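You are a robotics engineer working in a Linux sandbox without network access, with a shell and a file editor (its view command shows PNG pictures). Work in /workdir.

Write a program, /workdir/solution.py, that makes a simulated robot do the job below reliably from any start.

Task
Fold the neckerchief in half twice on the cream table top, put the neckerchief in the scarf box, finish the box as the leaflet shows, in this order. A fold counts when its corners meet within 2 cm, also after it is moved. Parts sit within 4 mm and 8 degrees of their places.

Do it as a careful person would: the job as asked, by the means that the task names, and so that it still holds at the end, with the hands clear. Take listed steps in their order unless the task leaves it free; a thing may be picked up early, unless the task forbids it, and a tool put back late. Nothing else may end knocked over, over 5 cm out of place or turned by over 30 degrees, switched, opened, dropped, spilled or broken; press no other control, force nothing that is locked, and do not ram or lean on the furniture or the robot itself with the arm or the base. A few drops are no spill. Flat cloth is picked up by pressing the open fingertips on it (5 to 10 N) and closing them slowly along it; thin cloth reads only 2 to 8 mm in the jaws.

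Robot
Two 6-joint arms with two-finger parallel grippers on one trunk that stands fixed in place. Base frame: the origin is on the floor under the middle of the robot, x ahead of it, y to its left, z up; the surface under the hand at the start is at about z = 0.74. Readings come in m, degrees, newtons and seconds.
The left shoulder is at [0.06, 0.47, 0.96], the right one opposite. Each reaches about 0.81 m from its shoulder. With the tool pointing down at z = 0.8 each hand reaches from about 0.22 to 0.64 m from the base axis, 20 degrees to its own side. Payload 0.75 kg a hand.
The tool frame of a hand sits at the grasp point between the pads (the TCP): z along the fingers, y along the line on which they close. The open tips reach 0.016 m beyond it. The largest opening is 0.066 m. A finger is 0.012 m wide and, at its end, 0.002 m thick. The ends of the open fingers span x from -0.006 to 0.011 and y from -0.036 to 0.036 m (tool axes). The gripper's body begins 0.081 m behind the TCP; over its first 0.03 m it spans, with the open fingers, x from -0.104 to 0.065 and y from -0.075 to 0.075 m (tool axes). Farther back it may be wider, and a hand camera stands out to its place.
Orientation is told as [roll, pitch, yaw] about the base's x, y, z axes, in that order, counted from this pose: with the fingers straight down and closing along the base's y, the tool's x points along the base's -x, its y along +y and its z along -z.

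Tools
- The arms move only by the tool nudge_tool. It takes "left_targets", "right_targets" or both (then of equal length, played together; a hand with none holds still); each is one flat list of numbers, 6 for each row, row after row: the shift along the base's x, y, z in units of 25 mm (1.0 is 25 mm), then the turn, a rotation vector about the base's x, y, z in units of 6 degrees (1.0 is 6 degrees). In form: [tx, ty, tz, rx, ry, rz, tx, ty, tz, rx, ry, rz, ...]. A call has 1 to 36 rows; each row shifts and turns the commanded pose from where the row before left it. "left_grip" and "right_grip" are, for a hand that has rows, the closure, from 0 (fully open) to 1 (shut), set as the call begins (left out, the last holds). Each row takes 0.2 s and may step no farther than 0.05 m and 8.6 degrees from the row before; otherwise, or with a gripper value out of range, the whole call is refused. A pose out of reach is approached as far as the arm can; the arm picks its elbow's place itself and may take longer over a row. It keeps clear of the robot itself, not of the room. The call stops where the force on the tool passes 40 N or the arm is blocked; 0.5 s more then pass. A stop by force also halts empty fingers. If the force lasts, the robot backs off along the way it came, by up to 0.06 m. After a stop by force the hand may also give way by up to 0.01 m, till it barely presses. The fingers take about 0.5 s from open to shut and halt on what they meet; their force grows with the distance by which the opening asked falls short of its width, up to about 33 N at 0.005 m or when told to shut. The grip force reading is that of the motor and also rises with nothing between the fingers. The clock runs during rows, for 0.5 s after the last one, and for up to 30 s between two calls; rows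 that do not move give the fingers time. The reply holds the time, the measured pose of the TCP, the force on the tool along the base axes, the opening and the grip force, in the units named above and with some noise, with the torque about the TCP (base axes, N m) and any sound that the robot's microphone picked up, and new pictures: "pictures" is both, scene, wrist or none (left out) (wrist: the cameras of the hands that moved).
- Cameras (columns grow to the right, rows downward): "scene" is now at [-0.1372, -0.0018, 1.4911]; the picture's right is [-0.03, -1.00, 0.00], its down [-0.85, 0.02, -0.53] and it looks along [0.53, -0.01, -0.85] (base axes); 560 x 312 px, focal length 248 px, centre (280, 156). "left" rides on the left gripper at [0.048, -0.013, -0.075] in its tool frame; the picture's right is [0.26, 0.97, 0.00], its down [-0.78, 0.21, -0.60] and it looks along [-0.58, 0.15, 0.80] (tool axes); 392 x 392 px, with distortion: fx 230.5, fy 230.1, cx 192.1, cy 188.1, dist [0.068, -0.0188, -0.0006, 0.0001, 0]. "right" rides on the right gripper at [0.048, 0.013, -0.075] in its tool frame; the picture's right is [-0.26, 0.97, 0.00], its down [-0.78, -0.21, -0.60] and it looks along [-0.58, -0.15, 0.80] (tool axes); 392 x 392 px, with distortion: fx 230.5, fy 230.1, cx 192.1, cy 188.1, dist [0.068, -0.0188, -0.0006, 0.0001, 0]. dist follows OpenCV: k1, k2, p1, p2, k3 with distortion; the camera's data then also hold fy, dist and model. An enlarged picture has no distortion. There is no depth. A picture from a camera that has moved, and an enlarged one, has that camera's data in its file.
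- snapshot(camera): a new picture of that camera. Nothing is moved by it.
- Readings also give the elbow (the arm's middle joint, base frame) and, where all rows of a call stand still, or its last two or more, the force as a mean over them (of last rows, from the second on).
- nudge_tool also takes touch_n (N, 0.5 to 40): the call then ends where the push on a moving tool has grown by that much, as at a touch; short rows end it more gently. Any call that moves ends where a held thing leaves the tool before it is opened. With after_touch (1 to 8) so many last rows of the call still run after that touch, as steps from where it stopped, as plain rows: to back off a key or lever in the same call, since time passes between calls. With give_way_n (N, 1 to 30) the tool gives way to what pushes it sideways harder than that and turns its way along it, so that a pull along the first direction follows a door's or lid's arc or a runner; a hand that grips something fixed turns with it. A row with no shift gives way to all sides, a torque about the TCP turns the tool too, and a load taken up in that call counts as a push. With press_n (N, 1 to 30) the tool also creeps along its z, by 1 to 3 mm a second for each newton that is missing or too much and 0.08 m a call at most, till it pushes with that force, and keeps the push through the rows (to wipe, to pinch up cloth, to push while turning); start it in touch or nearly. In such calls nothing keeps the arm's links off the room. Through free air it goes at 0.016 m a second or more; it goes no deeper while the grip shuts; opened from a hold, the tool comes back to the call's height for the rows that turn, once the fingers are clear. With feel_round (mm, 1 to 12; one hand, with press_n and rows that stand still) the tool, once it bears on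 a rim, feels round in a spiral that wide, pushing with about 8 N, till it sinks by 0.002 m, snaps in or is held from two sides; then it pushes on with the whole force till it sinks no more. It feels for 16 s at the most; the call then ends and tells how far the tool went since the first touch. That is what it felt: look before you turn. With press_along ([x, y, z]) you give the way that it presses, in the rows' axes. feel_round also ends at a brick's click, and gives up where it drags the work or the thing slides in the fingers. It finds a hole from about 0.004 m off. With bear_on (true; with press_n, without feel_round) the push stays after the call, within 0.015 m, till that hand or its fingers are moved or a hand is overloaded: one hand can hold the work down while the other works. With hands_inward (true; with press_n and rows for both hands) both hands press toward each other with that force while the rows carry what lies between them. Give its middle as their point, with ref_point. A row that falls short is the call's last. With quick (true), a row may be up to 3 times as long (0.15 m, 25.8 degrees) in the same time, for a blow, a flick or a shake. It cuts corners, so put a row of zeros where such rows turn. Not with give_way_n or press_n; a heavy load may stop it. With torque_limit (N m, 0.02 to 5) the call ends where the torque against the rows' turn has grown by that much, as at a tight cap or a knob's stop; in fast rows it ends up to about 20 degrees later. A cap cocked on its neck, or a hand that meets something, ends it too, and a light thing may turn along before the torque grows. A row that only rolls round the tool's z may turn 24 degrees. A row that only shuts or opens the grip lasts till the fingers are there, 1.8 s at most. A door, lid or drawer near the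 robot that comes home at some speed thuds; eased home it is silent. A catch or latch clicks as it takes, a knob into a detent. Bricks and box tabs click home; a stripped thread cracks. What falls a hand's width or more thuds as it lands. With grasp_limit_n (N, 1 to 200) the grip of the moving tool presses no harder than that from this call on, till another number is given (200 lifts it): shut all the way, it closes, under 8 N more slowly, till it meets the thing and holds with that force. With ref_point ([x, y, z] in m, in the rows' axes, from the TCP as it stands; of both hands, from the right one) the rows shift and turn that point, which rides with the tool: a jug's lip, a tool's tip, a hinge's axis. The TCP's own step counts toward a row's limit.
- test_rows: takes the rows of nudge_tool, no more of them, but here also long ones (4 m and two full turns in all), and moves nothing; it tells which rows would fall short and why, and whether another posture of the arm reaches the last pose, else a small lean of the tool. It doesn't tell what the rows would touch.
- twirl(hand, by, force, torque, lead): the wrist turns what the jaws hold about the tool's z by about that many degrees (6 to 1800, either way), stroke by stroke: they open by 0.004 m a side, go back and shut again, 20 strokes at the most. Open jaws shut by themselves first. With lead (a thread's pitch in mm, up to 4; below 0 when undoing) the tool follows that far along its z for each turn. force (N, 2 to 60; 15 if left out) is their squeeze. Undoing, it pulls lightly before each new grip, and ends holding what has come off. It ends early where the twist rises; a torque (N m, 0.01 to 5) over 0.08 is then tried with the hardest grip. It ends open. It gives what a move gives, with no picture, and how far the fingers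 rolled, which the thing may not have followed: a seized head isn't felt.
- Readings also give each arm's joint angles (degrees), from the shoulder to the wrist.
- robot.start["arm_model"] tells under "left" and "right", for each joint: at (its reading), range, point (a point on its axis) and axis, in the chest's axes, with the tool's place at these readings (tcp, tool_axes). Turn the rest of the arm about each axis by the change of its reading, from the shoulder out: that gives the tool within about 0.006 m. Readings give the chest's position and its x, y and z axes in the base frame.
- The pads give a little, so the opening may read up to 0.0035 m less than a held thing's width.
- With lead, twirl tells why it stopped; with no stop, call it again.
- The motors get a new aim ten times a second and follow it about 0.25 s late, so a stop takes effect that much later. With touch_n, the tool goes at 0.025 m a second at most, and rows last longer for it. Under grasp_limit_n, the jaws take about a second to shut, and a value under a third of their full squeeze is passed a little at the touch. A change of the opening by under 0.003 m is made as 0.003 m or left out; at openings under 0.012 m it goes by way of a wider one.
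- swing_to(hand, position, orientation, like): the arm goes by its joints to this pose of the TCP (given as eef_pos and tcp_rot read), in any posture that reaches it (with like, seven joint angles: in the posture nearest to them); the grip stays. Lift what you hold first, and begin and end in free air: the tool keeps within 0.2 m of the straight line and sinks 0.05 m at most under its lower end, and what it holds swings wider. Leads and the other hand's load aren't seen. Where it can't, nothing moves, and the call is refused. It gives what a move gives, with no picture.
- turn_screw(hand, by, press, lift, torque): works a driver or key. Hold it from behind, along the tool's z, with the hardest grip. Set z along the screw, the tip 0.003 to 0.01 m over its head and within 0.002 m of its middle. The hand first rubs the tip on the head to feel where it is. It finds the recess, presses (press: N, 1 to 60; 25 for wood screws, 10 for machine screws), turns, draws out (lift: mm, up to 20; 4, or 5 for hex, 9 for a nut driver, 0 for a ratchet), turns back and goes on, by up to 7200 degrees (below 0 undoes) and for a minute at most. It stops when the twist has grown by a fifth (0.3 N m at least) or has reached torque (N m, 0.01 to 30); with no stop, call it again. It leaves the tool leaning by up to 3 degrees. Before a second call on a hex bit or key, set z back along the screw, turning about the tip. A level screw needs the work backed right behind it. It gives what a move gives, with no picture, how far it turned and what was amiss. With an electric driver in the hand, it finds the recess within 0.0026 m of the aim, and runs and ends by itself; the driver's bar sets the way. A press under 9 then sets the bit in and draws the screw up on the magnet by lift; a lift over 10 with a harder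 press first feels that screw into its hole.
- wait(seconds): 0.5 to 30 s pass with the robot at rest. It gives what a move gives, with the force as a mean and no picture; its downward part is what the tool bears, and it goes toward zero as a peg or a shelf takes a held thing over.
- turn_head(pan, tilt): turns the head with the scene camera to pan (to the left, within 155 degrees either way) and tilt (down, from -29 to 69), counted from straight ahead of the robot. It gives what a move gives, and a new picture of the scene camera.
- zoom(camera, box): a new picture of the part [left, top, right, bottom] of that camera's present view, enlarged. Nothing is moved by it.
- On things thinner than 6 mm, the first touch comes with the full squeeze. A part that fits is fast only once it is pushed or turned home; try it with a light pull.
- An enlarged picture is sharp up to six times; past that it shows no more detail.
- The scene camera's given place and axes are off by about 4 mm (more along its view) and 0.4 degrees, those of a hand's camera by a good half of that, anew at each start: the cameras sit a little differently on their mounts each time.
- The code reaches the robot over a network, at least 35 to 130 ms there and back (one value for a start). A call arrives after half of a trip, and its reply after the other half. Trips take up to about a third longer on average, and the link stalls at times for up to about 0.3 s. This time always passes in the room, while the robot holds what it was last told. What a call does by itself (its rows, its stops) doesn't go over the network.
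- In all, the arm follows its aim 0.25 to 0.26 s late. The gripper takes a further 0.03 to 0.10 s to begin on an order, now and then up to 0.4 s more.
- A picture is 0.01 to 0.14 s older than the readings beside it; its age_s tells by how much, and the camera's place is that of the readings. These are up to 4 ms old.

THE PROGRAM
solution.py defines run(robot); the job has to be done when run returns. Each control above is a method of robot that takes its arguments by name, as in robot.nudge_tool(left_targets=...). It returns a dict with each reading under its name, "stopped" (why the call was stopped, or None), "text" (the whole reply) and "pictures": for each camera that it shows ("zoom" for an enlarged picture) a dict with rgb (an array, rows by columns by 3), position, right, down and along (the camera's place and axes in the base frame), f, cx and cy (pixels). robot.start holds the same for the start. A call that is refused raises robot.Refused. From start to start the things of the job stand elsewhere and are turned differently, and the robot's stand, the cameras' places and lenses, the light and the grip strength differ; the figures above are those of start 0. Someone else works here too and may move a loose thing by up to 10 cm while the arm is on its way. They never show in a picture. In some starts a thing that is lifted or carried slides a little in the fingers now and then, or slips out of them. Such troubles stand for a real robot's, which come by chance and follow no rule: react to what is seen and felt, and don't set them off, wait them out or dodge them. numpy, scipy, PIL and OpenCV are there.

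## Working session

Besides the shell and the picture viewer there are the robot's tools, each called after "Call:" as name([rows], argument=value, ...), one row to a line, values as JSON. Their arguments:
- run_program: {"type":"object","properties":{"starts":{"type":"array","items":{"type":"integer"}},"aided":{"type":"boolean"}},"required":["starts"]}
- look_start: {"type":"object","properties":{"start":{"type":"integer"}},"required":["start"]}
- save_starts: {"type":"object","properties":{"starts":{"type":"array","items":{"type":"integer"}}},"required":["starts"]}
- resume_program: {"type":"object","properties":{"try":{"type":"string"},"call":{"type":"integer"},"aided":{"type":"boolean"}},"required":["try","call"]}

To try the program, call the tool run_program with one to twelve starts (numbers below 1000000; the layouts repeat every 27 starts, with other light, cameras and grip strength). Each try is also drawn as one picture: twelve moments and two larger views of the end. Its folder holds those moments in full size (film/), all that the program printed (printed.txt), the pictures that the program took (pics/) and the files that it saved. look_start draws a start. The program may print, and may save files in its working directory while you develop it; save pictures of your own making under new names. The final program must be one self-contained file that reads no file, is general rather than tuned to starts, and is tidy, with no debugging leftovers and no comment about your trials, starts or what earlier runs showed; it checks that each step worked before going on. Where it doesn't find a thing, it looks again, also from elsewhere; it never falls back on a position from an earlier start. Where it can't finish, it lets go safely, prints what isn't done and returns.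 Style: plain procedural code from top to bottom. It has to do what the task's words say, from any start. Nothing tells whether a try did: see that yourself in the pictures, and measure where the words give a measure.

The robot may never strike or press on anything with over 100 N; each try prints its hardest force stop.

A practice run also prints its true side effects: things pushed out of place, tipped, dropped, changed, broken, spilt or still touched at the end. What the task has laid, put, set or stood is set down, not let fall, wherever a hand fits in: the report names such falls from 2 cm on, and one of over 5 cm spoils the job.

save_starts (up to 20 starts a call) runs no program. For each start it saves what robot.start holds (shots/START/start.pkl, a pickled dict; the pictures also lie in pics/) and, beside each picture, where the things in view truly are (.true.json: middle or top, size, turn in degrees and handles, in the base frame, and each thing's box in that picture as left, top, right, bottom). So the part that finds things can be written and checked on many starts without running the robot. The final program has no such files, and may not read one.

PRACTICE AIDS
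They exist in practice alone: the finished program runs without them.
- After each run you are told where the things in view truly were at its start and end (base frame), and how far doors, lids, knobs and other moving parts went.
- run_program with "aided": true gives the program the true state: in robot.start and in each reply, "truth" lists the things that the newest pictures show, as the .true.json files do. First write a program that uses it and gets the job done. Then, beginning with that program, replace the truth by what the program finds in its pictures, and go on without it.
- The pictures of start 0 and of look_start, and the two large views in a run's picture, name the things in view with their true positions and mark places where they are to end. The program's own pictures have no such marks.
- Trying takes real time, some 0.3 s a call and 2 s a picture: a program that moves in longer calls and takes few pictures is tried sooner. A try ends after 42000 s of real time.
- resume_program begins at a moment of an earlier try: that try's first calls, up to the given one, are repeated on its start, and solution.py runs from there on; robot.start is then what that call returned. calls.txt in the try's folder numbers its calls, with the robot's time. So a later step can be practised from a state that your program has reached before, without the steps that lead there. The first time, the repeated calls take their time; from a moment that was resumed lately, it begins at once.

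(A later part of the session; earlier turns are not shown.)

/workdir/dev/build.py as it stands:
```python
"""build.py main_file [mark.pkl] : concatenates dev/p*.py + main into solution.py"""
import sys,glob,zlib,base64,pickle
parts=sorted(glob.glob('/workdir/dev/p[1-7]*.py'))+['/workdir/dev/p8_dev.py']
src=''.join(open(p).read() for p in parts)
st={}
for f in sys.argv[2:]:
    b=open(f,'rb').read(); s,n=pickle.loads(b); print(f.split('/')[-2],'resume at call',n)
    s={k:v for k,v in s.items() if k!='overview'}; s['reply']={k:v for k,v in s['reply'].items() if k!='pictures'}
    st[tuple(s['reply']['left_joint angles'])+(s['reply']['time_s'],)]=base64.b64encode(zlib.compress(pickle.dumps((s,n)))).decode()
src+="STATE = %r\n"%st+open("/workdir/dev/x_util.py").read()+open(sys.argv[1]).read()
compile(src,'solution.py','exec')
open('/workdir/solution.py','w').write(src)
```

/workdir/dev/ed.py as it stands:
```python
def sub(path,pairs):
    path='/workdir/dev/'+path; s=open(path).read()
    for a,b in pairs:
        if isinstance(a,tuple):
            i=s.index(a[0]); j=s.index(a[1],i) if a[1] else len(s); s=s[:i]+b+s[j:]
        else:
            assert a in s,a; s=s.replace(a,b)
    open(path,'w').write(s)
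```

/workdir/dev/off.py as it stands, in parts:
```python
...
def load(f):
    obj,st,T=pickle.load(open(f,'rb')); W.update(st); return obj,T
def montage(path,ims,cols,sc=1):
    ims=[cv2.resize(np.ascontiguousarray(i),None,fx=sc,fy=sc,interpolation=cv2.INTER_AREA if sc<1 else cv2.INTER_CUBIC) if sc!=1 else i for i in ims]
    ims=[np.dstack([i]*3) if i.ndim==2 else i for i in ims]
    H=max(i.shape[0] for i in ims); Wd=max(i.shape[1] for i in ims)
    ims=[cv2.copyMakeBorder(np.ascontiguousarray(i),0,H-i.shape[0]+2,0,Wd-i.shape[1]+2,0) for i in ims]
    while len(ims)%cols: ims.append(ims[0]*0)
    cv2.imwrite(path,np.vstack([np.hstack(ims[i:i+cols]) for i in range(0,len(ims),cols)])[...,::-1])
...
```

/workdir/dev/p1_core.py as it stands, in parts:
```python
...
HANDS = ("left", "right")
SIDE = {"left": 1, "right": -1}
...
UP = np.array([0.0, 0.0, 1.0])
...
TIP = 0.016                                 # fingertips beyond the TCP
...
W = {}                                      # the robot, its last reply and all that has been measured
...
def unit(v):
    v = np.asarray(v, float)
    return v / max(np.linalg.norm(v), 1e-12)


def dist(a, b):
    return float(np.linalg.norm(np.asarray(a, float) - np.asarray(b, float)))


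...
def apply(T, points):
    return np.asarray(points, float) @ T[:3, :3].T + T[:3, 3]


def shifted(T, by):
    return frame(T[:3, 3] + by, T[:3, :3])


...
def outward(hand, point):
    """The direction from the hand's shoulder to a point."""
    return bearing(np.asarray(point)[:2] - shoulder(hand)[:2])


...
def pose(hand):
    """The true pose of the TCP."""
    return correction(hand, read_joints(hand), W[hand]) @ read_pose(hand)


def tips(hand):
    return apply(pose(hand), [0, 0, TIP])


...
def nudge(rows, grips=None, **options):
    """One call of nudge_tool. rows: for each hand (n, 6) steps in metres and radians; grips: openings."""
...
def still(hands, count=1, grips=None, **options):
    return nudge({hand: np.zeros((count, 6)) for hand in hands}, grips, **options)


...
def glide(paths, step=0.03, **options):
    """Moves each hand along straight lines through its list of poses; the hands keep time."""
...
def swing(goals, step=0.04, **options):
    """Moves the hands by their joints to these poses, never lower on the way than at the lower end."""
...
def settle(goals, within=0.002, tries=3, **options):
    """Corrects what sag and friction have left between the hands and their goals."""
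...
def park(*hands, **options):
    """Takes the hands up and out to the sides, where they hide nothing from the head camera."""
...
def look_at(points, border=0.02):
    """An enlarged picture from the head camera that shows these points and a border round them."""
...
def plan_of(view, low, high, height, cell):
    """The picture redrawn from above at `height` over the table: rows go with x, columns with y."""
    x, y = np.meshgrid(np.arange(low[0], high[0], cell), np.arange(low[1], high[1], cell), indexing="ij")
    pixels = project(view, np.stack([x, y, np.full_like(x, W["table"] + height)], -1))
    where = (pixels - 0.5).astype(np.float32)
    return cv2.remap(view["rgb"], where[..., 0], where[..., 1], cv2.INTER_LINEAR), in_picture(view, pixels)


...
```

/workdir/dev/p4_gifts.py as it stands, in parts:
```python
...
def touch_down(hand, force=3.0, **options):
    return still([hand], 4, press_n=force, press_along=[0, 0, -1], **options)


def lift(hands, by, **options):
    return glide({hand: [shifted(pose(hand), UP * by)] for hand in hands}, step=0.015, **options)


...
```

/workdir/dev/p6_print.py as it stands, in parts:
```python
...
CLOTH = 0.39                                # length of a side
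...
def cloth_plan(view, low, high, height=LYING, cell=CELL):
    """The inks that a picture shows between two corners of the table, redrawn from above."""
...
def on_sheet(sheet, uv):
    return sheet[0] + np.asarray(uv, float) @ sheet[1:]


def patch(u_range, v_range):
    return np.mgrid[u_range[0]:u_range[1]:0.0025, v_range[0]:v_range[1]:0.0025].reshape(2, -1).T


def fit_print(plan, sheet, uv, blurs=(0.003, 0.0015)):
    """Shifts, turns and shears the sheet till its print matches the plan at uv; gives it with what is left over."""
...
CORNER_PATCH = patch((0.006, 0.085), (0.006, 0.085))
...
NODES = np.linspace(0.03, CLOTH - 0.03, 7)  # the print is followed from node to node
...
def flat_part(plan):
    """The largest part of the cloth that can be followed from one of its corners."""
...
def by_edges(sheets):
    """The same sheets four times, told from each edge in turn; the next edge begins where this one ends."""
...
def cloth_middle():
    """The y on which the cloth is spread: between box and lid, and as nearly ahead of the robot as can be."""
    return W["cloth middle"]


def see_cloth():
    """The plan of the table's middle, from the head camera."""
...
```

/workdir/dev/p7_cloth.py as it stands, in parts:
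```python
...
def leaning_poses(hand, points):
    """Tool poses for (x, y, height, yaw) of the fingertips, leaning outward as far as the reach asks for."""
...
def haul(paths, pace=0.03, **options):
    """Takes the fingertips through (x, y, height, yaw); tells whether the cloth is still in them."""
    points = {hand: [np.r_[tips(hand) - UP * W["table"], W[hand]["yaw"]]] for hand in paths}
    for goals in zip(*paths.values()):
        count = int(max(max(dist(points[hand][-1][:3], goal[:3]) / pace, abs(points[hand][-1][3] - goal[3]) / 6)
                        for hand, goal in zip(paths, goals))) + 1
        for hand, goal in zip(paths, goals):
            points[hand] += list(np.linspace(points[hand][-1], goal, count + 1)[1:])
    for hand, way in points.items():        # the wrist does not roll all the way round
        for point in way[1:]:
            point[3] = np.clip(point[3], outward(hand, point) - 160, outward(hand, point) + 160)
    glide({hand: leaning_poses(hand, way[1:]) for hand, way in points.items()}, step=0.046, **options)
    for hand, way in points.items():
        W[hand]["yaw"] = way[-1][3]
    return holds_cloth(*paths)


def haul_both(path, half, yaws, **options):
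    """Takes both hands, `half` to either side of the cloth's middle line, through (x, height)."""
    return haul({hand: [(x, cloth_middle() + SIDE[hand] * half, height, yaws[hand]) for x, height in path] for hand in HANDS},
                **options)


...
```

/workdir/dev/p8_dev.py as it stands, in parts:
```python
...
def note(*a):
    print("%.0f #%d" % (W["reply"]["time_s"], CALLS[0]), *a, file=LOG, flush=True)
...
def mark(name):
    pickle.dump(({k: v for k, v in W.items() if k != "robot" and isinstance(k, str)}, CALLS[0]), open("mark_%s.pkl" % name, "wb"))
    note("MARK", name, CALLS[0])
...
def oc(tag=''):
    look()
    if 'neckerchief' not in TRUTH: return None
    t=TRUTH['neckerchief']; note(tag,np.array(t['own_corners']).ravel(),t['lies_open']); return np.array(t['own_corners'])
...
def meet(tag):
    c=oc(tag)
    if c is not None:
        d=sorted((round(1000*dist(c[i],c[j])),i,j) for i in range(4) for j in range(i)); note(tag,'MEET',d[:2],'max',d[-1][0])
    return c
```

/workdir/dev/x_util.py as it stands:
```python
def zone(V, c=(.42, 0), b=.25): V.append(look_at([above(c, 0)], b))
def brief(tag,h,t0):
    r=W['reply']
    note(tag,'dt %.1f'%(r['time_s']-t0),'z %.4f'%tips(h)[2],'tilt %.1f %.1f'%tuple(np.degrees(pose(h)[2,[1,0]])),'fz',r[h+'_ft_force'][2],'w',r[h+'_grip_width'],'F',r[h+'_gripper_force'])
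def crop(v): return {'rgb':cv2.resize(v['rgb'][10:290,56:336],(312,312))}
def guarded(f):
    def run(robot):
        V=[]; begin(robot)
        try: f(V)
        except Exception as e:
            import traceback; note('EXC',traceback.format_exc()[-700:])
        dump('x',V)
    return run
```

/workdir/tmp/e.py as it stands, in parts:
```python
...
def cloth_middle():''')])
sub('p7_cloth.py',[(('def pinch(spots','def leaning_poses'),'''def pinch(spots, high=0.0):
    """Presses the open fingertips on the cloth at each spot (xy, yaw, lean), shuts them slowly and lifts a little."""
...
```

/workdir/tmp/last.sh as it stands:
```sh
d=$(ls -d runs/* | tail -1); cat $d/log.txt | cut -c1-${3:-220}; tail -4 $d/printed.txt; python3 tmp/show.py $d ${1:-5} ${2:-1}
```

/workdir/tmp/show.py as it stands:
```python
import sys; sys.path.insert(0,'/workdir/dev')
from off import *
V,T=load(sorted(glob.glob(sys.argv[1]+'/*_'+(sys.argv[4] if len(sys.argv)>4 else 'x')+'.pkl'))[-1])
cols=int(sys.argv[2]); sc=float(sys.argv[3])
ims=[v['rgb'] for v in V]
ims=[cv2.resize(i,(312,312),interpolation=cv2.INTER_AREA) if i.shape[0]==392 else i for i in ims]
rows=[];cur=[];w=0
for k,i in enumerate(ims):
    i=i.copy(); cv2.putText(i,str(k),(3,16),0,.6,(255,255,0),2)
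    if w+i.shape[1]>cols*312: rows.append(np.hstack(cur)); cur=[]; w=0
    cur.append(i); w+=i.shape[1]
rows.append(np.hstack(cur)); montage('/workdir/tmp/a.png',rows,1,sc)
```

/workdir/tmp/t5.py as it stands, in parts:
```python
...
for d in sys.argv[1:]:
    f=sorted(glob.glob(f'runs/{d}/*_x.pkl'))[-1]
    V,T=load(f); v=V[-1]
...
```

View /workdir/tmp/a.png

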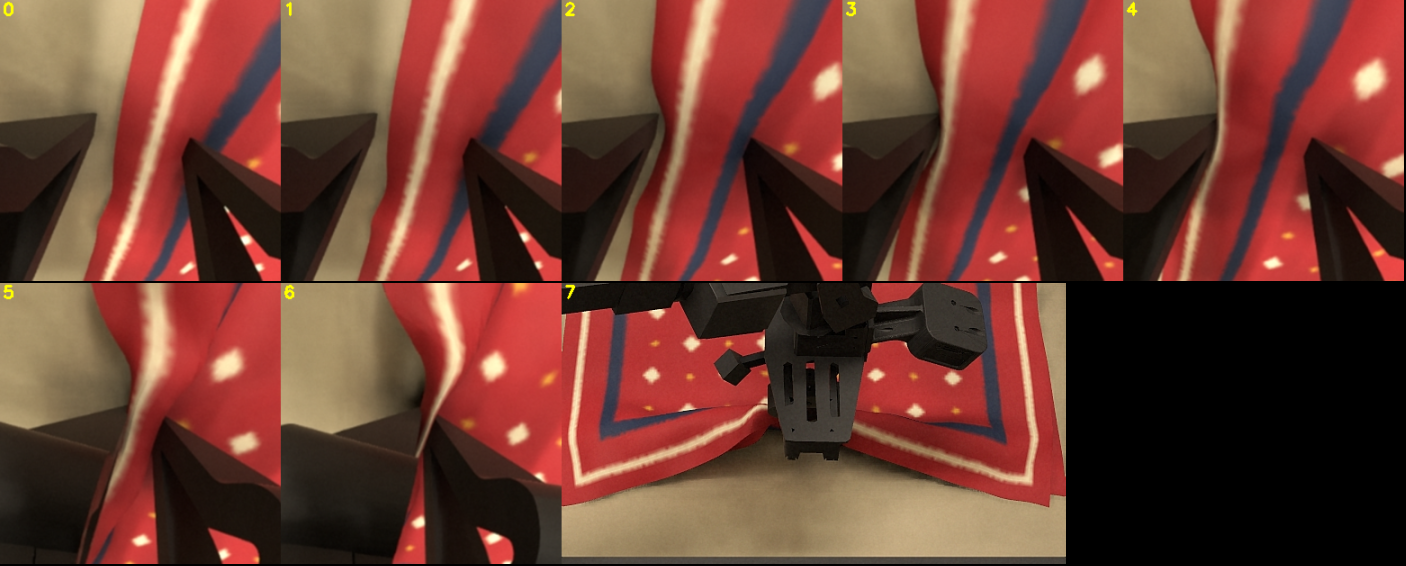

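```bash
cd /workdir; cat > tmp/t6.py <<'E'
import sys,time; sys.path.insert(0,'/workdir/dev')
from off import *
for d in sys.argv[1:]:
    for f in sorted(glob.glob(f'runs/{d}/*_close_left.pkl')+glob.glob(f'runs/{d}/*_peek_*right.pkl')):
        v,T=load(f); c=np.array(T['neckerchief']['own_corners'])
        print(f.split('/')[-1],c[:,:2].ravel(),[ (tips(h)[:2], np.round(np.degrees(pose(h)[2,:2]),1)) for h in HANDS])
        print('    ',[round(dist(c[i,:2],tips(h)[:2]),3) for h,ii in (('left',(0,1)),('right',(3,2))) for i in ii],[W['reply'][h+'_ft_force'] for h in HANDS],[W['reply'][h+'_ft_torque'] for h in HANDS])
E
python3 tmp/t6.py 047_start19 048_start4
```

```text
149_close_left.pkl [ 0.321  0.229  0.699  0.161  0.639 -0.201  0.255 -0.151] [(array([0.498, 0.186]), array([-0.2, -0.7])), (array([ 0.438, -0.177]), array([0.5, 0.3]))]
     [0.183, 0.202, 0.185, 0.202] [[-9.3, 6.3, 1.0], [-6.9, -5.4, 1.8]] [[0.0, 0.08, 0.1], [-0.05, 0.03, -0.07]]
159_peek_pressed_right.pkl [ 0.321  0.229  0.699  0.161  0.639 -0.201  0.255 -0.151] [(array([0.51 , 0.182]), array([-0.1,  0.3])), (array([ 0.454, -0.176]), array([ 0., -0.]))]
     [0.195, 0.19, 0.201, 0.186] [[-6.0, 4.2, 9.3], [-4.7, -2.7, 10.2]] [[0.03, 0.06, -0.08], [-0.03, 0.1, 0.06]]
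162_peek_pinched_right.pkl [ 0.353  0.233  0.682  0.171  0.617 -0.216  0.273 -0.146] [(array([0.511, 0.182]), array([-0.1,  0.1])), (array([ 0.457, -0.175]), array([-0.3, -0.4]))]
     [0.166, 0.171, 0.187, 0.165] [[-6.2, 4.0, 9.7], [0.0, 0.8, 10.3]] [[-0.09, -0.01, 0.04], [-0.02, 0.07, -0.05]]
143_close_left.pkl [ 0.3    0.274  0.599  0.252  0.676 -0.067  0.303 -0.122] [(array([0.493, 0.252]), array([-0.3, -0.8])), (array([ 0.492, -0.107]), array([0.3, 0.7]))]
     [0.194, 0.106, 0.19, 0.188] [[-9.4, 5.0, 0.7], [-12.8, -10.9, 0.6]] [[-0.06, -0.06, 0.12], [-0.08, 0.04, -0.03]]
153_peek_pressed_right.pkl [ 0.301  0.274  0.599  0.252  0.682 -0.062  0.303 -0.122] [(array([0.504, 0.242]), array([-0.3,  0.2])), (array([ 0.5  , -0.103]), array([-0.4, -0.2]))]
     [0.205, 0.096, 0.198, 0.186] [[-8.1, 5.1, 11.0], [-9.8, -9.1, 9.5]] [[0.07, 0.05, -0.05], [-0.01, 0.03, -0.06]]
156_peek_pinched_right.pkl [ 0.323  0.277  0.582  0.255  0.668 -0.079  0.325 -0.119] [(array([0.506, 0.239]), array([-0.4,  0.4])), (array([ 0.503, -0.1  ]), array([-0.7, -0.4]))]
     [0.186, 0.078, 0.179, 0.167] [[-3.9, 1.6, 9.8], [5.4, 6.3, 10.8]] [[-0.02, -0.08, -0.01], [-0.14, 0.13, -0.05]]
```

```bash
cd /workdir; cat >> dev/p7b_fold.py <<'E'


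def slide(hand, xy, by, force=3.0, high=0.002):
    """Presses the shut fingertips on the cloth at xy and draws its upper layer along by this much."""
    T = leaning_poses(hand, [(*xy, high + 0.002, outward(hand, xy))])[0]
    swing({hand: shifted(T, UP * 0.05)}, grips={hand: 0.004})
    glide({hand: [shifted(T, UP * 0.008)]}, step=0.015, rest=1)
    settle({hand: shifted(T, UP * 0.008)})
    glide({hand: [T]}, step=0.008)
    goal = tips(hand)[:2] + by
    touch_down(hand, force)
    for _ in range(4):
        left = goal - tips(hand)[:2]
        count = int(np.linalg.norm(left) / 0.004) + 1
        note("slide", left * 1000, tips(hand)[2] - W["table"], W["reply"][hand + "_ft_force"])
        if np.linalg.norm(left) < 0.002:
            break
        push = left + 0.002 * unit(left)
        nudge({hand: [np.r_[push / count, 0, 0, 0, 0]] * count + [np.zeros(6)]}, press_n=force, press_along=[0, 0, -1])
    lift([hand], 0.05)
E
cat > dev/m_x.py <<'E'
@guarded
def run(V):
    c=oc('start')
    def pic(c):
        V.append({'rgb':cv2.resize(look_at([c],.07)['rgb'][:,124:436],(312,312))})
    for h,top,bot,inw,bys in (('right',3,2,np.array([.02,.02]),[(None,3),((0,.015),3),((-.015,0),2),(None,5)]),('left',0,1,np.array([.02,-.02]),[(None,3),((0,.015),3),(None,3)])):
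        for by,f in bys:
            by=(c[bot]-c[top])[:2] if by is None else np.array(by)
            slide(h,c[top][:2]+inw,by,f); park(h); c2=meet('slid'); note('WANT',by*1000,'TOP',(c2-c)[top,:2]*1000,'BOT',(c2-c)[bot,:2]*1000); c=c2; pic(c[top])
    mark('slid'); V.append(see_cloth()['view'])
E
python3 dev/build.py dev/m_x.py runs/048_start4/mark_fold1.pkl
```

```text
048_start4 resume at call 165
```

Call:
resume_program(try="048_start4", call=165, aided=true)

```text
start 4: the program ran to its end; ended at 458 s after 90 calls; force stops 0; side effects: none; picture: runs/050_start4/film.png
truly, at the start (base frame, m): neckerchief middle [0.447, 0.159, 0.759], its own corners [[0.431, 0.244, 0.741], [0.391, 0.153, 0.741], [0.406, -0.017, 0.741], [0.509, 0.177, 0.741]], 27% lying open; cream table top top [0.56, 0.1, 0.74], turned -90.0 degrees; scarf box top [0.36, -0.285, 0.744], turned -90.0 degrees; scarf box lid middle [0.432, 0.501, 0.766], turned -84.0 degrees; scent bottle middle [0.682, 0.542, 0.756], turned -42.0 degrees; cedar block middle [0.743, 0.293, 0.755], turned 9.0 degrees; ring case middle [0.47, 0.294, 0.755], turned 60.0 degrees; guest soap middle [0.376, -0.054, 0.754], turned -178.0 degrees; lip balm middle [0.645, -0.189, 0.754], turned 58.0 degrees; scarf box middle [0.39, -0.285, 0.76], turned -90.0 degrees
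truly, at the end (base frame, m): neckerchief middle [0.357, 0.071, 0.742], its own corners [[0.262, 0.271, 0.744], [0.269, 0.265, 0.742], [0.273, -0.129, 0.741], [0.258, -0.122, 0.741]], 51% lying open; cream table top top [0.56, 0.1, 0.74], turned -90.0 degrees; scarf box top [0.36, -0.285, 0.744], turned -90.0 degrees; scarf box lid middle [0.432, 0.501, 0.766], turned -84.0 degrees; scent bottle middle [0.682, 0.542, 0.756], turned -42.0 degrees; cedar block middle [0.743, 0.293, 0.755], turned 9.0 degrees; ring case middle [0.318, 0.685, 0.755], turned 135.0 degrees; guest soap middle [0.376, -0.481, 0.754], turned 90.0 degrees; lip balm middle [0.577, -0.46, 0.754], turned 0.0 degrees
```

```bash
cd /workdir; sh tmp/last.sh 4 .9 | grep -v "slid \["
```

```text
322 #165 resumed 165 ['stopped', 'text', 'time_s', 'left_eef_pos', 'left_tcp_rot', 'left_ft_force']
322 #167 start [ 0.267  0.268  0.741  0.274  0.262  0.741  0.277 -0.127  0.741  0.261 -0.12   0.741] 0.49
332 #172 slide [15.289 -7.874] 0.001988167930928042 [-2.6, -4.2, 5.1]
333 #173 slide [ 0.497 -0.718] 0.0022467189817846345 [-6.3, -6.4, 6.3]
341 #177 slid MEET [(9, 1, 0), (16, 3, 2)] max 399
341 #177 WANT [16. -7.] TOP [ 16. -10.] BOT [15. -9.]
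350 #183 slide [-1.092 13.512] 0.0019223422426515313 [-4.7, -7.6, 9.3]
352 #184 slide [-2.431  0.552] 0.0019371996059613927 [-3.1, -8.7, 6.7]
353 #185 slide [-0.012 -1.971] 0.0020460265778975417 [-0.9, -4.7, 6.6]
361 #189 slid MEET [(9, 1, 0), (17, 3, 2)] max 393
361 #189 WANT [ 0. 15.] TOP [0. 6.] BOT [1. 6.]
371 #196 slide [-16.055   0.572] 0.0018628037371283268 [-0.5, -1.3, 5.3]
373 #197 slide [-8.119  1.022] 0.001859343926185253 [6.5, 6.7, 6.0]
375 #198 slide [ 1.889 -0.219] 0.0015970689850813846 [6.5, 5.7, 6.7]
382 #202 slid MEET [(8, 1, 0), (17, 3, 2)] max 397
382 #202 WANT [-15.   0.] TOP [-24.  -1.] BOT [-25.  -2.]
392 #208 slide [ 12.764 -10.688] 0.0020811451341877785 [-2.4, -6.3, 11.5]
394 #209 slide [ 4.149 -8.273] 0.0020878192505539017 [1.4, 5.9, 8.0]
395 #210 slide [-2.782 -0.782] 0.0018046767431969535 [2.0, 8.2, 7.5]
396 #211 slide [-1.939  0.849] 0.0020275532114435446 [4.8, 8.0, 7.1]
404 #216 slid MEET [(9, 1, 0), (16, 3, 2)] max 401
404 #216 WANT [15. -7.] TOP [ 14. -15.] BOT [ 14. -14.]
415 #224 slide [ 6.176 -6.393] 0.004004256402890927 [-0.1, 0.6, 2.6]
417 #225 slide [ 0.574 -0.134] 0.001306676097576287 [-6.7, 5.2, 10.6]
423 #229 slid MEET [(9, 1, 0), (16, 3, 2)] max 399
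423 #229 WANT [ 6. -6.] TOP [ 1. -2.] BOT [ 2. -2.]
430 #234 slide [-0.312 14.939] 0.001349313021927867 [-2.9, 2.4, 10.3]
432 #235 slide [-1.684  6.479] 0.0012133557167827158 [2.4, -6.3, 7.1]
433 #236 slide [-1.192 -1.025] 0.0013214073176900376 [3.1, -6.0, 6.7]
439 #240 slid MEET [(9, 1, 0), (17, 3, 2)] max 401
439 #240 WANT [ 0. 15.] TOP [-1. 20.] BOT [-1. 21.]
450 #248 slide [ 7.037 -5.181] 0.006193783458227298 [0.3, 0.3, 2.7]
451 #249 slide [1.849 0.036] 0.0014557359118391178 [-6.0, 4.3, 9.8]
458 #253 slid MEET [(9, 1, 0), (17, 3, 2)] max 400
458 #253 WANT [ 7. -5.] TOP [ 2. -1.] BOT [ 2. -2.]
458 #254 MARK slid 254
```

View /workdir/tmp/a.png

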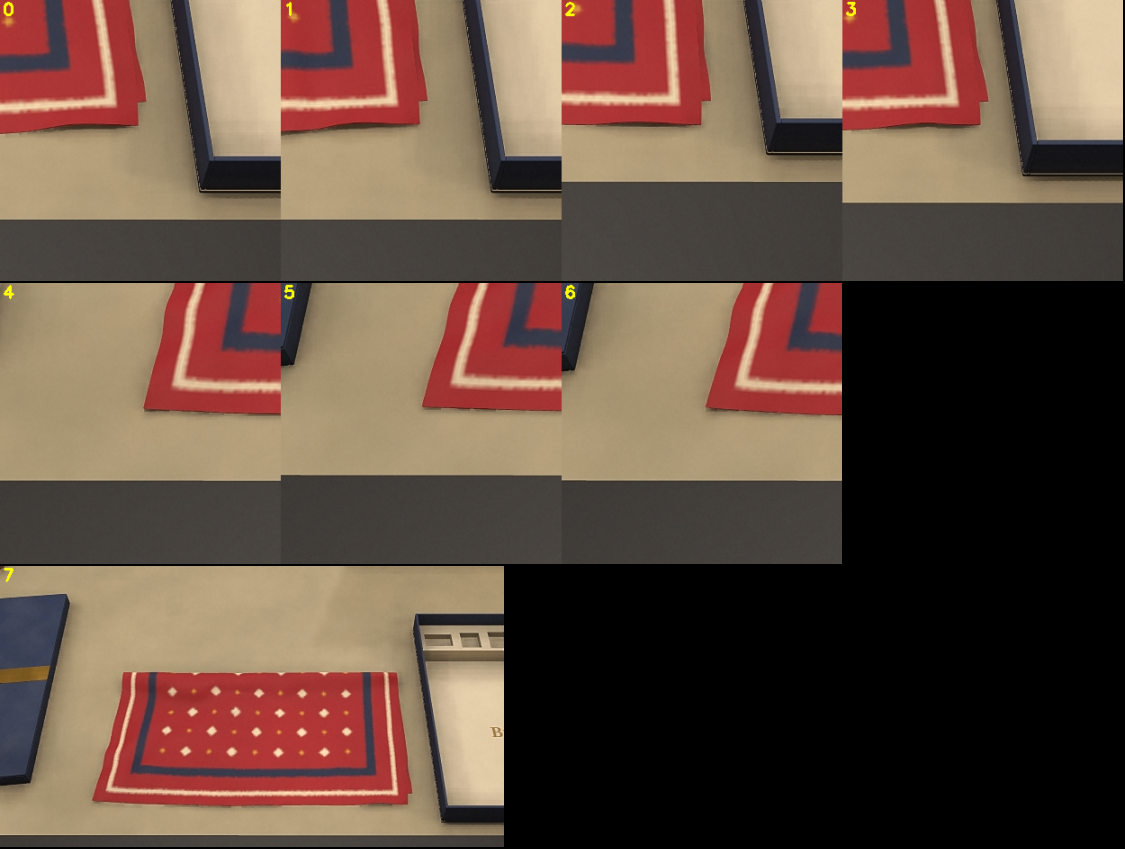

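```bash
cd /workdir
cat > dev/m_x.py <<'E'
@guarded
def run(V):
    yaws={h:W[h]['yaw'] for h in HANDS}; y=cloth_middle()
    def hang(tag):
        c=oc(); note(tag,'lat',(c[0]-c[1])*1000,(c[3]-c[2])*1000)
    def lays():
        haul_both([(.5,.24),(.48,.225),(.41,.185),(.36,.14),(.255,.015)],.182,yaws,pace=.02,rest=1); meet('toward')
        V.append(see_cloth()['view'])
        haul_both([(.33,.2),(.38,.3)],.182,yaws,pace=.03,rest=6); hang('up')
    haul_both([(.38,.3)],.182,yaws,pace=.02,rest=6); hang('start'); lays()
    for a in (28,-22,14,-8,0):
        haul({h:[(.38,y+SIDE[h]*.182*np.cos(np.radians(a)),.33+SIDE[h]*.182*np.sin(np.radians(a)),yaws[h])] for h in HANDS},pace=.02,rest=2); hang('rock %d'%a)
    lays()
    for k in range(2):
        nudge({h:[[0,0,z,0,0,0] for z in (.05,-.08,0,.08,-.08,0,.08,-.08,0,.03)] for h in HANDS},quick=True); still(HANDS,5); hang('jolt')
    for k in range(1):
        nudge({h:[[0,z,0,0,0,0] for z in (.04,.04,-.06,-.06,.05,.05,-.04,-.04,.01,.01)] for h in HANDS},quick=True); still(HANDS,8); hang('side')
    lays()
E
python3 dev/build.py dev/m_x.py runs/047_start19/mark_hangA.pkl
```

```text
047_start19 resume at call 164
```

Call:
resume_program(try="047_start19", call=164, aided=true)

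```text
start 19: the program ran to its end; ended at 372 s after 37 calls; force stops 0; side effects: neckerchief is still touched; picture: runs/051_start19/film.png
truly, at the start (base frame, m): neckerchief middle [0.389, -0.093, 0.758], its own corners [[0.377, -0.002, 0.741], [0.346, -0.112, 0.741], [0.334, -0.251, 0.741], [0.467, -0.023, 0.741]], 25% lying open; cream table top top [0.56, -0.05, 0.74], turned -90.0 degrees; scarf box top [0.359, -0.435, 0.744], turned -90.0 degrees; scarf box lid middle [0.416, 0.382, 0.766], turned -80.0 degrees; scent bottle middle [0.715, 0.47, 0.756], turned -85.0 degrees; cedar block middle [0.382, 0.162, 0.755], turned -165.0 degrees; ring case middle [0.647, 0.144, 0.755], turned 137.0 degrees; guest soap middle [0.582, -0.187, 0.754], turned -100.0 degrees; lip balm middle [0.594, -0.357, 0.754], turned -74.0 degrees; scarf box middle [0.39, -0.435, 0.76], turned -90.0 degrees
truly, at the end (base frame, m): neckerchief middle [0.38, -0.002, 0.937], its own corners [[0.413, 0.198, 0.856], [0.412, 0.18, 0.857], [0.392, -0.209, 0.867], [0.381, -0.183, 0.834]], 10% lying open; cream table top top [0.56, -0.05, 0.74], turned -90.0 degrees; scarf box top [0.359, -0.435, 0.744], turned -90.0 degrees; scarf box lid middle [0.416, 0.382, 0.766], turned -80.0 degrees; scent bottle middle [0.715, 0.47, 0.756], turned -85.0 degrees; cedar block middle [0.305, 0.549, 0.755], turned -90.0 degrees; ring case middle [0.622, 0.473, 0.755], turned -180.0 degrees; guest soap middle [0.601, -0.411, 0.754], turned -90.0 degrees; lip balm middle [0.596, -0.464, 0.754], turned -91.0 degrees; scarf box middle [0.39, -0.435, 0.76], turned -90.0 degrees
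```

```bash
cd /workdir; sh tmp/last.sh 3 .9 | grep -v "#[0-9]*  \["
```

```text
310 #164 resumed 164 ['stopped', 'text', 'time_s', 'left_eef_pos', 'left_tcp_rot', 'left_ft_force']
314 #167 start lat [-10.  21.  -1.] [-11.  26. -32.]
320 #169 toward [ 0.42   0.2    0.744  0.439  0.179  0.741  0.418 -0.211  0.741  0.444 -0.184  0.742] 0.47
320 #169 toward MEET [(28, 1, 0), (37, 3, 2)] max 411
325 #172 up lat [-4. 21.  0.] [-11.  26. -33.]
327 #174 rock 28 lat [21. 28. -2.] [ -7.  30. -23.]
330 #176 rock -22 lat [ 1. 19. -1.] [ -5.  20. -36.]
332 #178 rock 14 lat [ 3. 17. -5.] [ -4.  29. -27.]
334 #180 rock -8 lat [-2. 17.  0.] [ -7.  22. -34.]
336 #182 rock 0 lat [-2. 18. -2.] [ -6.  26. -32.]
343 #184 toward [ 0.422  0.198  0.744  0.434  0.179  0.741  0.412 -0.211  0.741  0.437 -0.185  0.742] 0.46
343 #184 toward MEET [(23, 1, 0), (36, 3, 2)] max 409
347 #187 up lat [ 0. 19. -1.] [-12.  25. -33.]
351 #190 jolt lat [-3. 19. -1.] [ -9.  26. -32.]
355 #193 jolt lat [ 0. 18. -1.] [-10.  25. -33.]
360 #196 side lat [-1. 18. -1.] [-10.  24. -33.]
367 #198 toward [ 0.425  0.202  0.744  0.435  0.183  0.742  0.419 -0.206  0.741  0.442 -0.181  0.742] 0.48
367 #198 toward MEET [(22, 1, 0), (34, 3, 2)] max 408
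371 #201 up lat [ 1. 18. -1.] [-12.  26. -33.]
```

View /workdir/tmp/a.png

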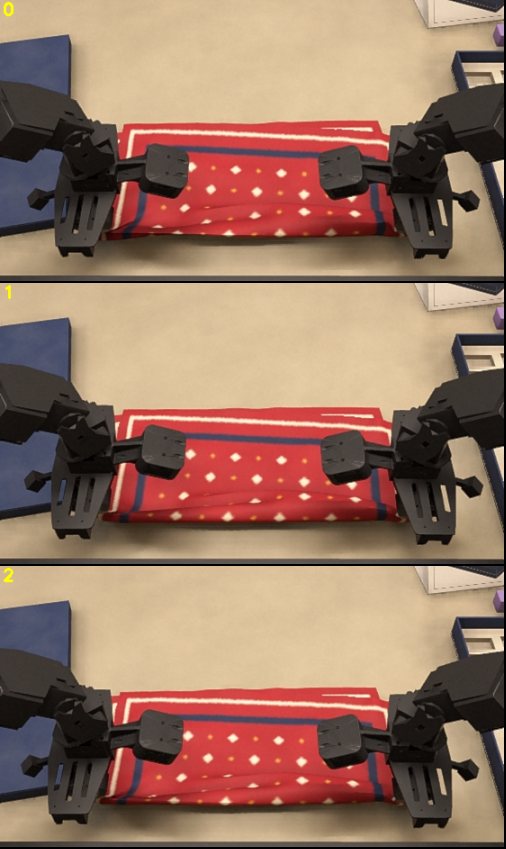

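```bash
cd /workdir; cat > tmp/t7.py <<'E'
import sys,time; sys.path.insert(0,'/workdir/dev')
from off import *
ims=[]
for d in sys.argv[1:]:
  for h in HANDS:
    (v,s0,s1,uv),T=load(glob.glob(f'runs/{d}/*_close_{h}.pkl')[0])
    c=np.array(T['neckerchief']['own_corners'])[:,:2]
    m=on_sheet(s1,(.195,0)); i=(0,1) if h=='left' else (3,2)
    print(d,h,'head',on_sheet(s0,(.195,0)),'wrist',m,'true mid',c[list(i)].mean(0),np.linalg.norm(s1[1:],axis=1))
    for tag in ('pressed','pinched'):
        v,T=load(glob.glob(f'runs/{d}/*_peek_{tag}_{h}.pkl')[0])
        plan=cloth_plan(v,m-.12,m+.12,cell=.001)
        im=plan_of(v,m-.12,m+.12,.002,.0007)[0].copy()
        px=lambda p:tuple(int(k) for k in ((np.asarray(p)[:2]-m+.12)/.0007)[::-1])
        for s in (-1,1): cv2.circle(im,px(apply(v['tool'],[0,s*v['opening']/2,TIP])),3,(0,255,0),1)
        if tag=='pressed':
            for pp in (patch((.145,.245),(.006,.09)),patch((.145,.245),(.06,.15))):
                s2,miss=fit_print(plan,s1,pp,(.004,.002))
                print('   tips uv',(tips(h)[:2]-s2[0])@np.linalg.inv(s2[1:]),round(miss,2),np.linalg.norm(s2[1:],axis=1))
            cv2.line(im,px(on_sheet(s2,(.195,-.02))),px(on_sheet(s2,(.195,.12))),(0,255,255),1)
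        ims.append(im[::-1,::-1])
montage('tmp/a.png',ims,4,1)
E
python3 tmp/t7.py 047_start19 048_start4
```

```text
047_start19 left head [0.511 0.197] wrist [0.513 0.196] true mid [0.51  0.195] [1.006 0.993]
   tips uv [0.195 0.015] 0.13 [1.013 0.995]
   tips uv [0.19  0.015] 0.25 [1.022 0.991]
047_start19 right head [ 0.444 -0.186] wrist [ 0.454 -0.188] true mid [ 0.447 -0.176] [1.005 0.991]
   tips uv [0.211 0.013] 0.11 [0.992 0.97 ]
   tips uv [0.204 0.016] 0.12 [1.013 0.99 ]
048_start4 left head [0.502 0.258] wrist [0.503 0.259] true mid [0.45  0.263] [0.999 1.008]
   tips uv [0.189 0.017] 0.13 [0.993 1.002]
   tips uv [0.189 0.013] 0.27 [1.012 0.941]
048_start4 right head [ 0.505 -0.116] wrist [ 0.499 -0.117] true mid [ 0.49  -0.095] [0.996 0.993]
   tips uv [0.199 0.014] 0.24 [0.999 0.975]
   tips uv [0.191 0.016] 0.54 [1.05  1.095]
```

View /workdir/tmp/a.png

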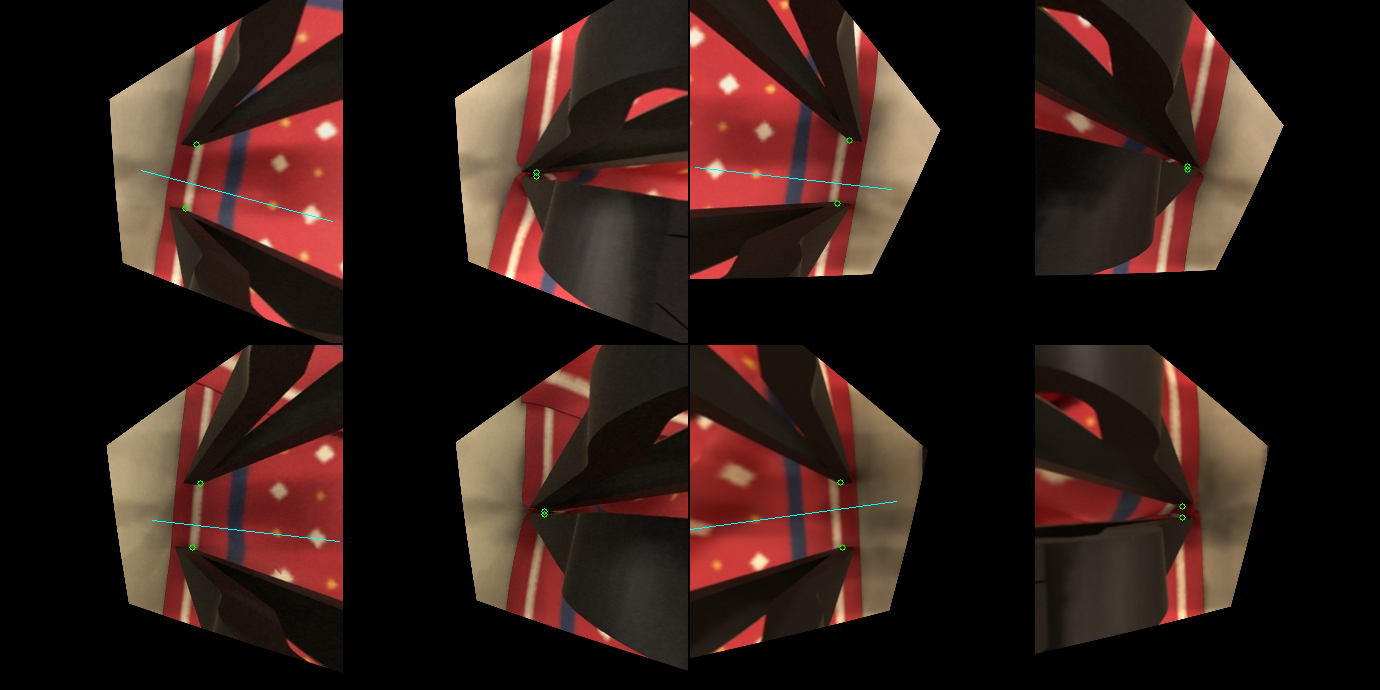

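```bash
cd /workdir
python3 - <<'E'
import sys; sys.path.insert(0,'/workdir/dev')
from ed import sub
sub('p7_cloth.py',[("for hand, way in points.items()}, step=0.046, **options)","for hand, way in points.items()}, step=max(pace, 0.046), **options)")])
E
cat > dev/m_x.py <<'E'
@guarded
def run(V):
    yaws={h:W[h]['yaw'] for h in HANDS}; y=cloth_middle()
    Q={'Q1':[(.2,.205),(.28,.195),(.36,.145),(.41,.085)],
       'Q2':[(.3,.215),(.25,.215),(.2,.215),(.28,.21),(.36,.16),(.41,.09)],
       'Q3':[(.2,.21),(.33,.17),(.41,.08)],
       'Q4':[(.32,.23),(.26,.23),(.2,.23),(.32,.19),(.42,.08)]}
    for name,p in Q.items():
        haul_both([(.3,.27),p[0]],.182,yaws,pace=.03,rest=10); t=W['reply']['time_s']
        haul_both(p[1:],.182,yaws,pace=.148,quick=True); note(name,W['reply']['time_s']-t,[tips(h) for h in HANDS]); oc()
        haul_both([(.46,.015)],.182,yaws,pace=.02,rest=1); meet(name); V.append(see_cloth()['view'])
E
python3 dev/build.py dev/m_x.py runs/047_start19/mark_hangA.pkl
```

```text
047_start19 resume at call 164
```

Call:
resume_program(try="047_start19", call=164, aided=true)

```text
start 19: the program ran to its end; ended at 345 s after 25 calls; force stops 0; side effects: neckerchief is still touched; picture: runs/052_start19/film.png
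truly, at the start (base frame, m): neckerchief middle [0.389, -0.093, 0.758], its own corners [[0.377, -0.002, 0.741], [0.346, -0.112, 0.741], [0.334, -0.251, 0.741], [0.467, -0.023, 0.741]], 25% lying open; cream table top top [0.56, -0.05, 0.74], turned -90.0 degrees; scarf box top [0.359, -0.435, 0.744], turned -90.0 degrees; scarf box lid middle [0.416, 0.382, 0.766], turned -80.0 degrees; scent bottle middle [0.715, 0.47, 0.756], turned -85.0 degrees; cedar block middle [0.382, 0.162, 0.755], turned -165.0 degrees; ring case middle [0.647, 0.144, 0.755], turned 137.0 degrees; guest soap middle [0.582, -0.187, 0.754], turned -100.0 degrees; lip balm middle [0.594, -0.357, 0.754], turned -74.0 degrees; scarf box middle [0.39, -0.435, 0.76], turned -90.0 degrees
truly, at the end (base frame, m): neckerchief middle [0.392, -0.004, 0.742], its own corners [[0.299, 0.199, 0.741], [0.311, 0.182, 0.741], [0.321, -0.212, 0.741], [0.285, -0.185, 0.741]], 50% lying open; cream table top top [0.56, -0.05, 0.74], turned -90.0 degrees; scarf box top [0.359, -0.435, 0.744], turned -90.0 degrees; scarf box lid middle [0.416, 0.382, 0.766], turned -80.0 degrees; cedar block middle [0.305, 0.549, 0.755], turned -90.0 degrees; ring case middle [0.622, 0.473, 0.755], turned -180.0 degrees; guest soap middle [0.601, -0.411, 0.754], turned -90.0 degrees; lip balm middle [0.596, -0.464, 0.754], turned -91.0 degrees; scarf box middle [0.39, -0.435, 0.76], turned -90.0 degrees; leaflet middle [0.754, -0.485, 0.873], turned -81.0 degrees
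```

```bash
cd /workdir; sh tmp/last.sh 4 .7
```

```text
310 #164 resumed 164 ['stopped', 'text', 'time_s', 'left_eef_pos', 'left_tcp_rot', 'left_ft_force']
316 #167 Q1 1.1999999999999886 [array([0.402, 0.179, 0.834]), array([ 0.401, -0.183,  0.828])]
316 #168  [ 0.297  0.206  0.741  0.311  0.19   0.741  0.301 -0.202  0.741  0.264 -0.175  0.741] 0.39
318 #170 Q1 [ 0.303  0.207  0.741  0.316  0.191  0.741  0.303 -0.203  0.741  0.266 -0.176  0.741] 0.52
318 #170 Q1 MEET [(21, 1, 0), (46, 3, 2)] max 410
325 #173 Q2 1.599999999999966 [array([0.404, 0.181, 0.824]), array([ 0.403, -0.184,  0.829])]
325 #174  [ 0.3    0.2    0.741  0.315  0.183  0.741  0.32  -0.209  0.741  0.283 -0.181  0.741] 0.37
327 #176 Q2 [ 0.303  0.201  0.741  0.316  0.183  0.741  0.32  -0.209  0.741  0.283 -0.182  0.741] 0.5
327 #176 Q2 MEET [(22, 1, 0), (46, 3, 2)] max 410
334 #179 Q3 1.0 [array([0.408, 0.18 , 0.823]), array([ 0.394, -0.189,  0.819])]
334 #180  [ 0.302  0.206  0.741  0.312  0.188  0.741  0.302 -0.205  0.741  0.268 -0.176  0.741] 0.38
336 #182 Q3 [ 0.303  0.206  0.741  0.313  0.189  0.741  0.311 -0.206  0.741  0.274 -0.178  0.741] 0.51
336 #182 Q3 MEET [(20, 1, 0), (46, 3, 2)] max 412
343 #185 Q4 1.6000000000000227 [array([0.416, 0.183, 0.813]), array([ 0.417, -0.189,  0.818])]
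343 #186  [ 0.296  0.199  0.741  0.309  0.183  0.741  0.321 -0.211  0.741  0.286 -0.184  0.741] 0.39
344 #188 Q4 [ 0.299  0.199  0.741  0.311  0.182  0.741  0.321 -0.212  0.741  0.285 -0.185  0.741] 0.5
344 #188 Q4 MEET [(21, 1, 0), (45, 3, 2)] max 412
```

```bash
cd /workdir
cat > tmp/t3.py <<'E'
import sys,time; sys.path.insert(0,'/workdir/dev')
from off import *
for d in ['045_start0','045_start16','046_start4','046_start5','046_start9','046_start19']:
    f=sorted(glob.glob(f'runs/{d}/*_x.pkl'))[-1]
    V,T=load(f); v=V[-1]; c=np.array(T['neckerchief']['own_corners'])[:,:2]
    plan=cloth_plan(v,(.2,cloth_middle()-.3),(.72,cloth_middle()+.3))
    E=by_edges(flat_part(plan))
    for k,e in enumerate(E):
        if (0,0) in e:
            p=fit_print(plan,e[0,0],CORNER_PATCH)[0][0]; j=np.linalg.norm(c-p,axis=1).argmin(); print(d,'corner err',(p-c[j])*1000)
        if (3,0) not in e: continue
        out=[]; s=e[3,0]; base=on_sheet(s,(.195,.0172))
        for pp in (patch((.135,.255),(.006,.12)),patch((.135,.255),(.006,.15)),patch((.105,.285),(.006,.18)),patch((.15,.24),(.006,.21))):
            s2,m=fit_print(plan,s,pp); out.append('%.1f(%.2f)'%(1000*(on_sheet(s2,(.195,.0172))-base)@s[1],m))
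        for ii,u0,sg in (((0,1,2,3),.0172,1),((6,5,4,3),CLOTH-.0172,-1)):
            if all((i,0) in e for i in ii):
                P=[on_sheet(e[i,0],(u0 if i in(0,6) else NODES[i],.0172)) for i in ii]
                out.append('arc %.1f'%(1000*sg*(.195-.0172-sum(map(dist,P,P[1:])))))
        print(d,k,base,out)
E
python3 tmp/t3.py
```

```text
045_start0 corner err [-5.985 -0.543]
045_start0 0 [ 0.489 -0.175] ['1.3(0.02)', '1.1(0.02)', '-0.0(0.05)', '-0.7(0.03)', 'arc -1.5']
045_start0 2 [0.474 0.171] ['-25.6(0.13)', '1.0(0.37)', '-3.8(0.51)', '2.8(0.56)']
045_start0 3 [0.31  0.012] ['0.6(0.04)', '-0.1(0.04)', '-1.0(0.08)', '-2.2(0.03)', 'arc -2.6']
045_start16 corner err [ 7.981 -1.684]
045_start16 0 [ 0.322 -0.054] ['0.1(0.03)', '0.1(0.03)', '0.4(0.03)', '-0.4(0.03)', 'arc -0.0', 'arc 1.3']
045_start16 corner err [ 0.583 -6.111]
045_start16 3 [0.479 0.119] ['13.9(0.33)', '11.3(0.43)', '6.3(1.03)', '-3.5(0.62)', 'arc -32.7']
046_start4 corner err [ 1.516 -1.111]
046_start4 0 [ 0.488 -0.1  ] ['6.1(0.12)', '9.8(0.21)', '-6.5(0.51)', '-0.0(0.47)', 'arc 10.0']
046_start4 2 [0.496 0.242] ['-5.4(0.03)', '-2.2(0.05)', '-0.2(0.11)', '-1.7(0.08)', 'arc -0.0']
046_start4 corner err [ 2.647 -2.534]
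046_start4 3 [0.311 0.073] ['0.0(0.04)', '0.2(0.05)', '0.8(0.10)', '0.1(0.22)', 'arc -3.8', 'arc 0.6']
046_start5 corner err [-6.393  0.335]
046_start5 0 [ 0.505 -0.212] ['0.2(0.02)', '3.4(0.04)', '0.8(0.20)', '2.0(0.03)', 'arc -3.6']
046_start5 3 [0.372 0.009] ['1.6(0.10)', '0.4(0.21)', '-1.3(0.35)', '1.4(0.36)', 'arc 0.2']
046_start9 corner err [-1.407  1.404]
046_start9 0 [0.318 0.025] ['-0.2(0.03)', '0.3(0.03)', '0.1(0.04)', '0.1(0.03)', 'arc -2.3', 'arc 5.0']
046_start9 corner err [-24.429 -32.791]
046_start9 1 [ 0.489 -0.167] ['4.1(0.03)', '1.9(0.03)', '2.5(0.07)', '1.7(0.04)', 'arc 7.3']
046_start9 3 [0.503 0.184] ['-6.6(0.04)', '-8.3(0.05)', '-5.8(0.12)', '-8.3(0.06)', 'arc -11.8']
046_start19 corner err [-5.625 -3.007]
046_start19 0 [ 0.447 -0.17 ] ['-1.3(0.02)', '-1.7(0.03)', '-3.3(0.04)', '-4.1(0.04)', 'arc -3.7', 'arc -0.4']
046_start19 corner err [ 0.57 -3.73]
046_start19 1 [ 0.647 -0.025] ['2.2(0.09)', '0.5(0.09)', '-0.6(0.13)', '0.0(0.08)', 'arc 11.5', 'arc 0.4']
046_start19 corner err [2.199 3.115]
046_start19 2 [0.502 0.181] ['-4.8(0.04)', '-1.0(0.05)', '-1.4(0.06)', '-2.7(0.06)', 'arc -3.6', 'arc -0.8']
046_start19 corner err [-6.654  4.7  ]
046_start19 3 [0.294 0.039] ['-0.3(0.05)', '0.6(0.05)', '0.8(0.05)', '1.4(0.06)', 'arc -0.1', 'arc 3.0']
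```

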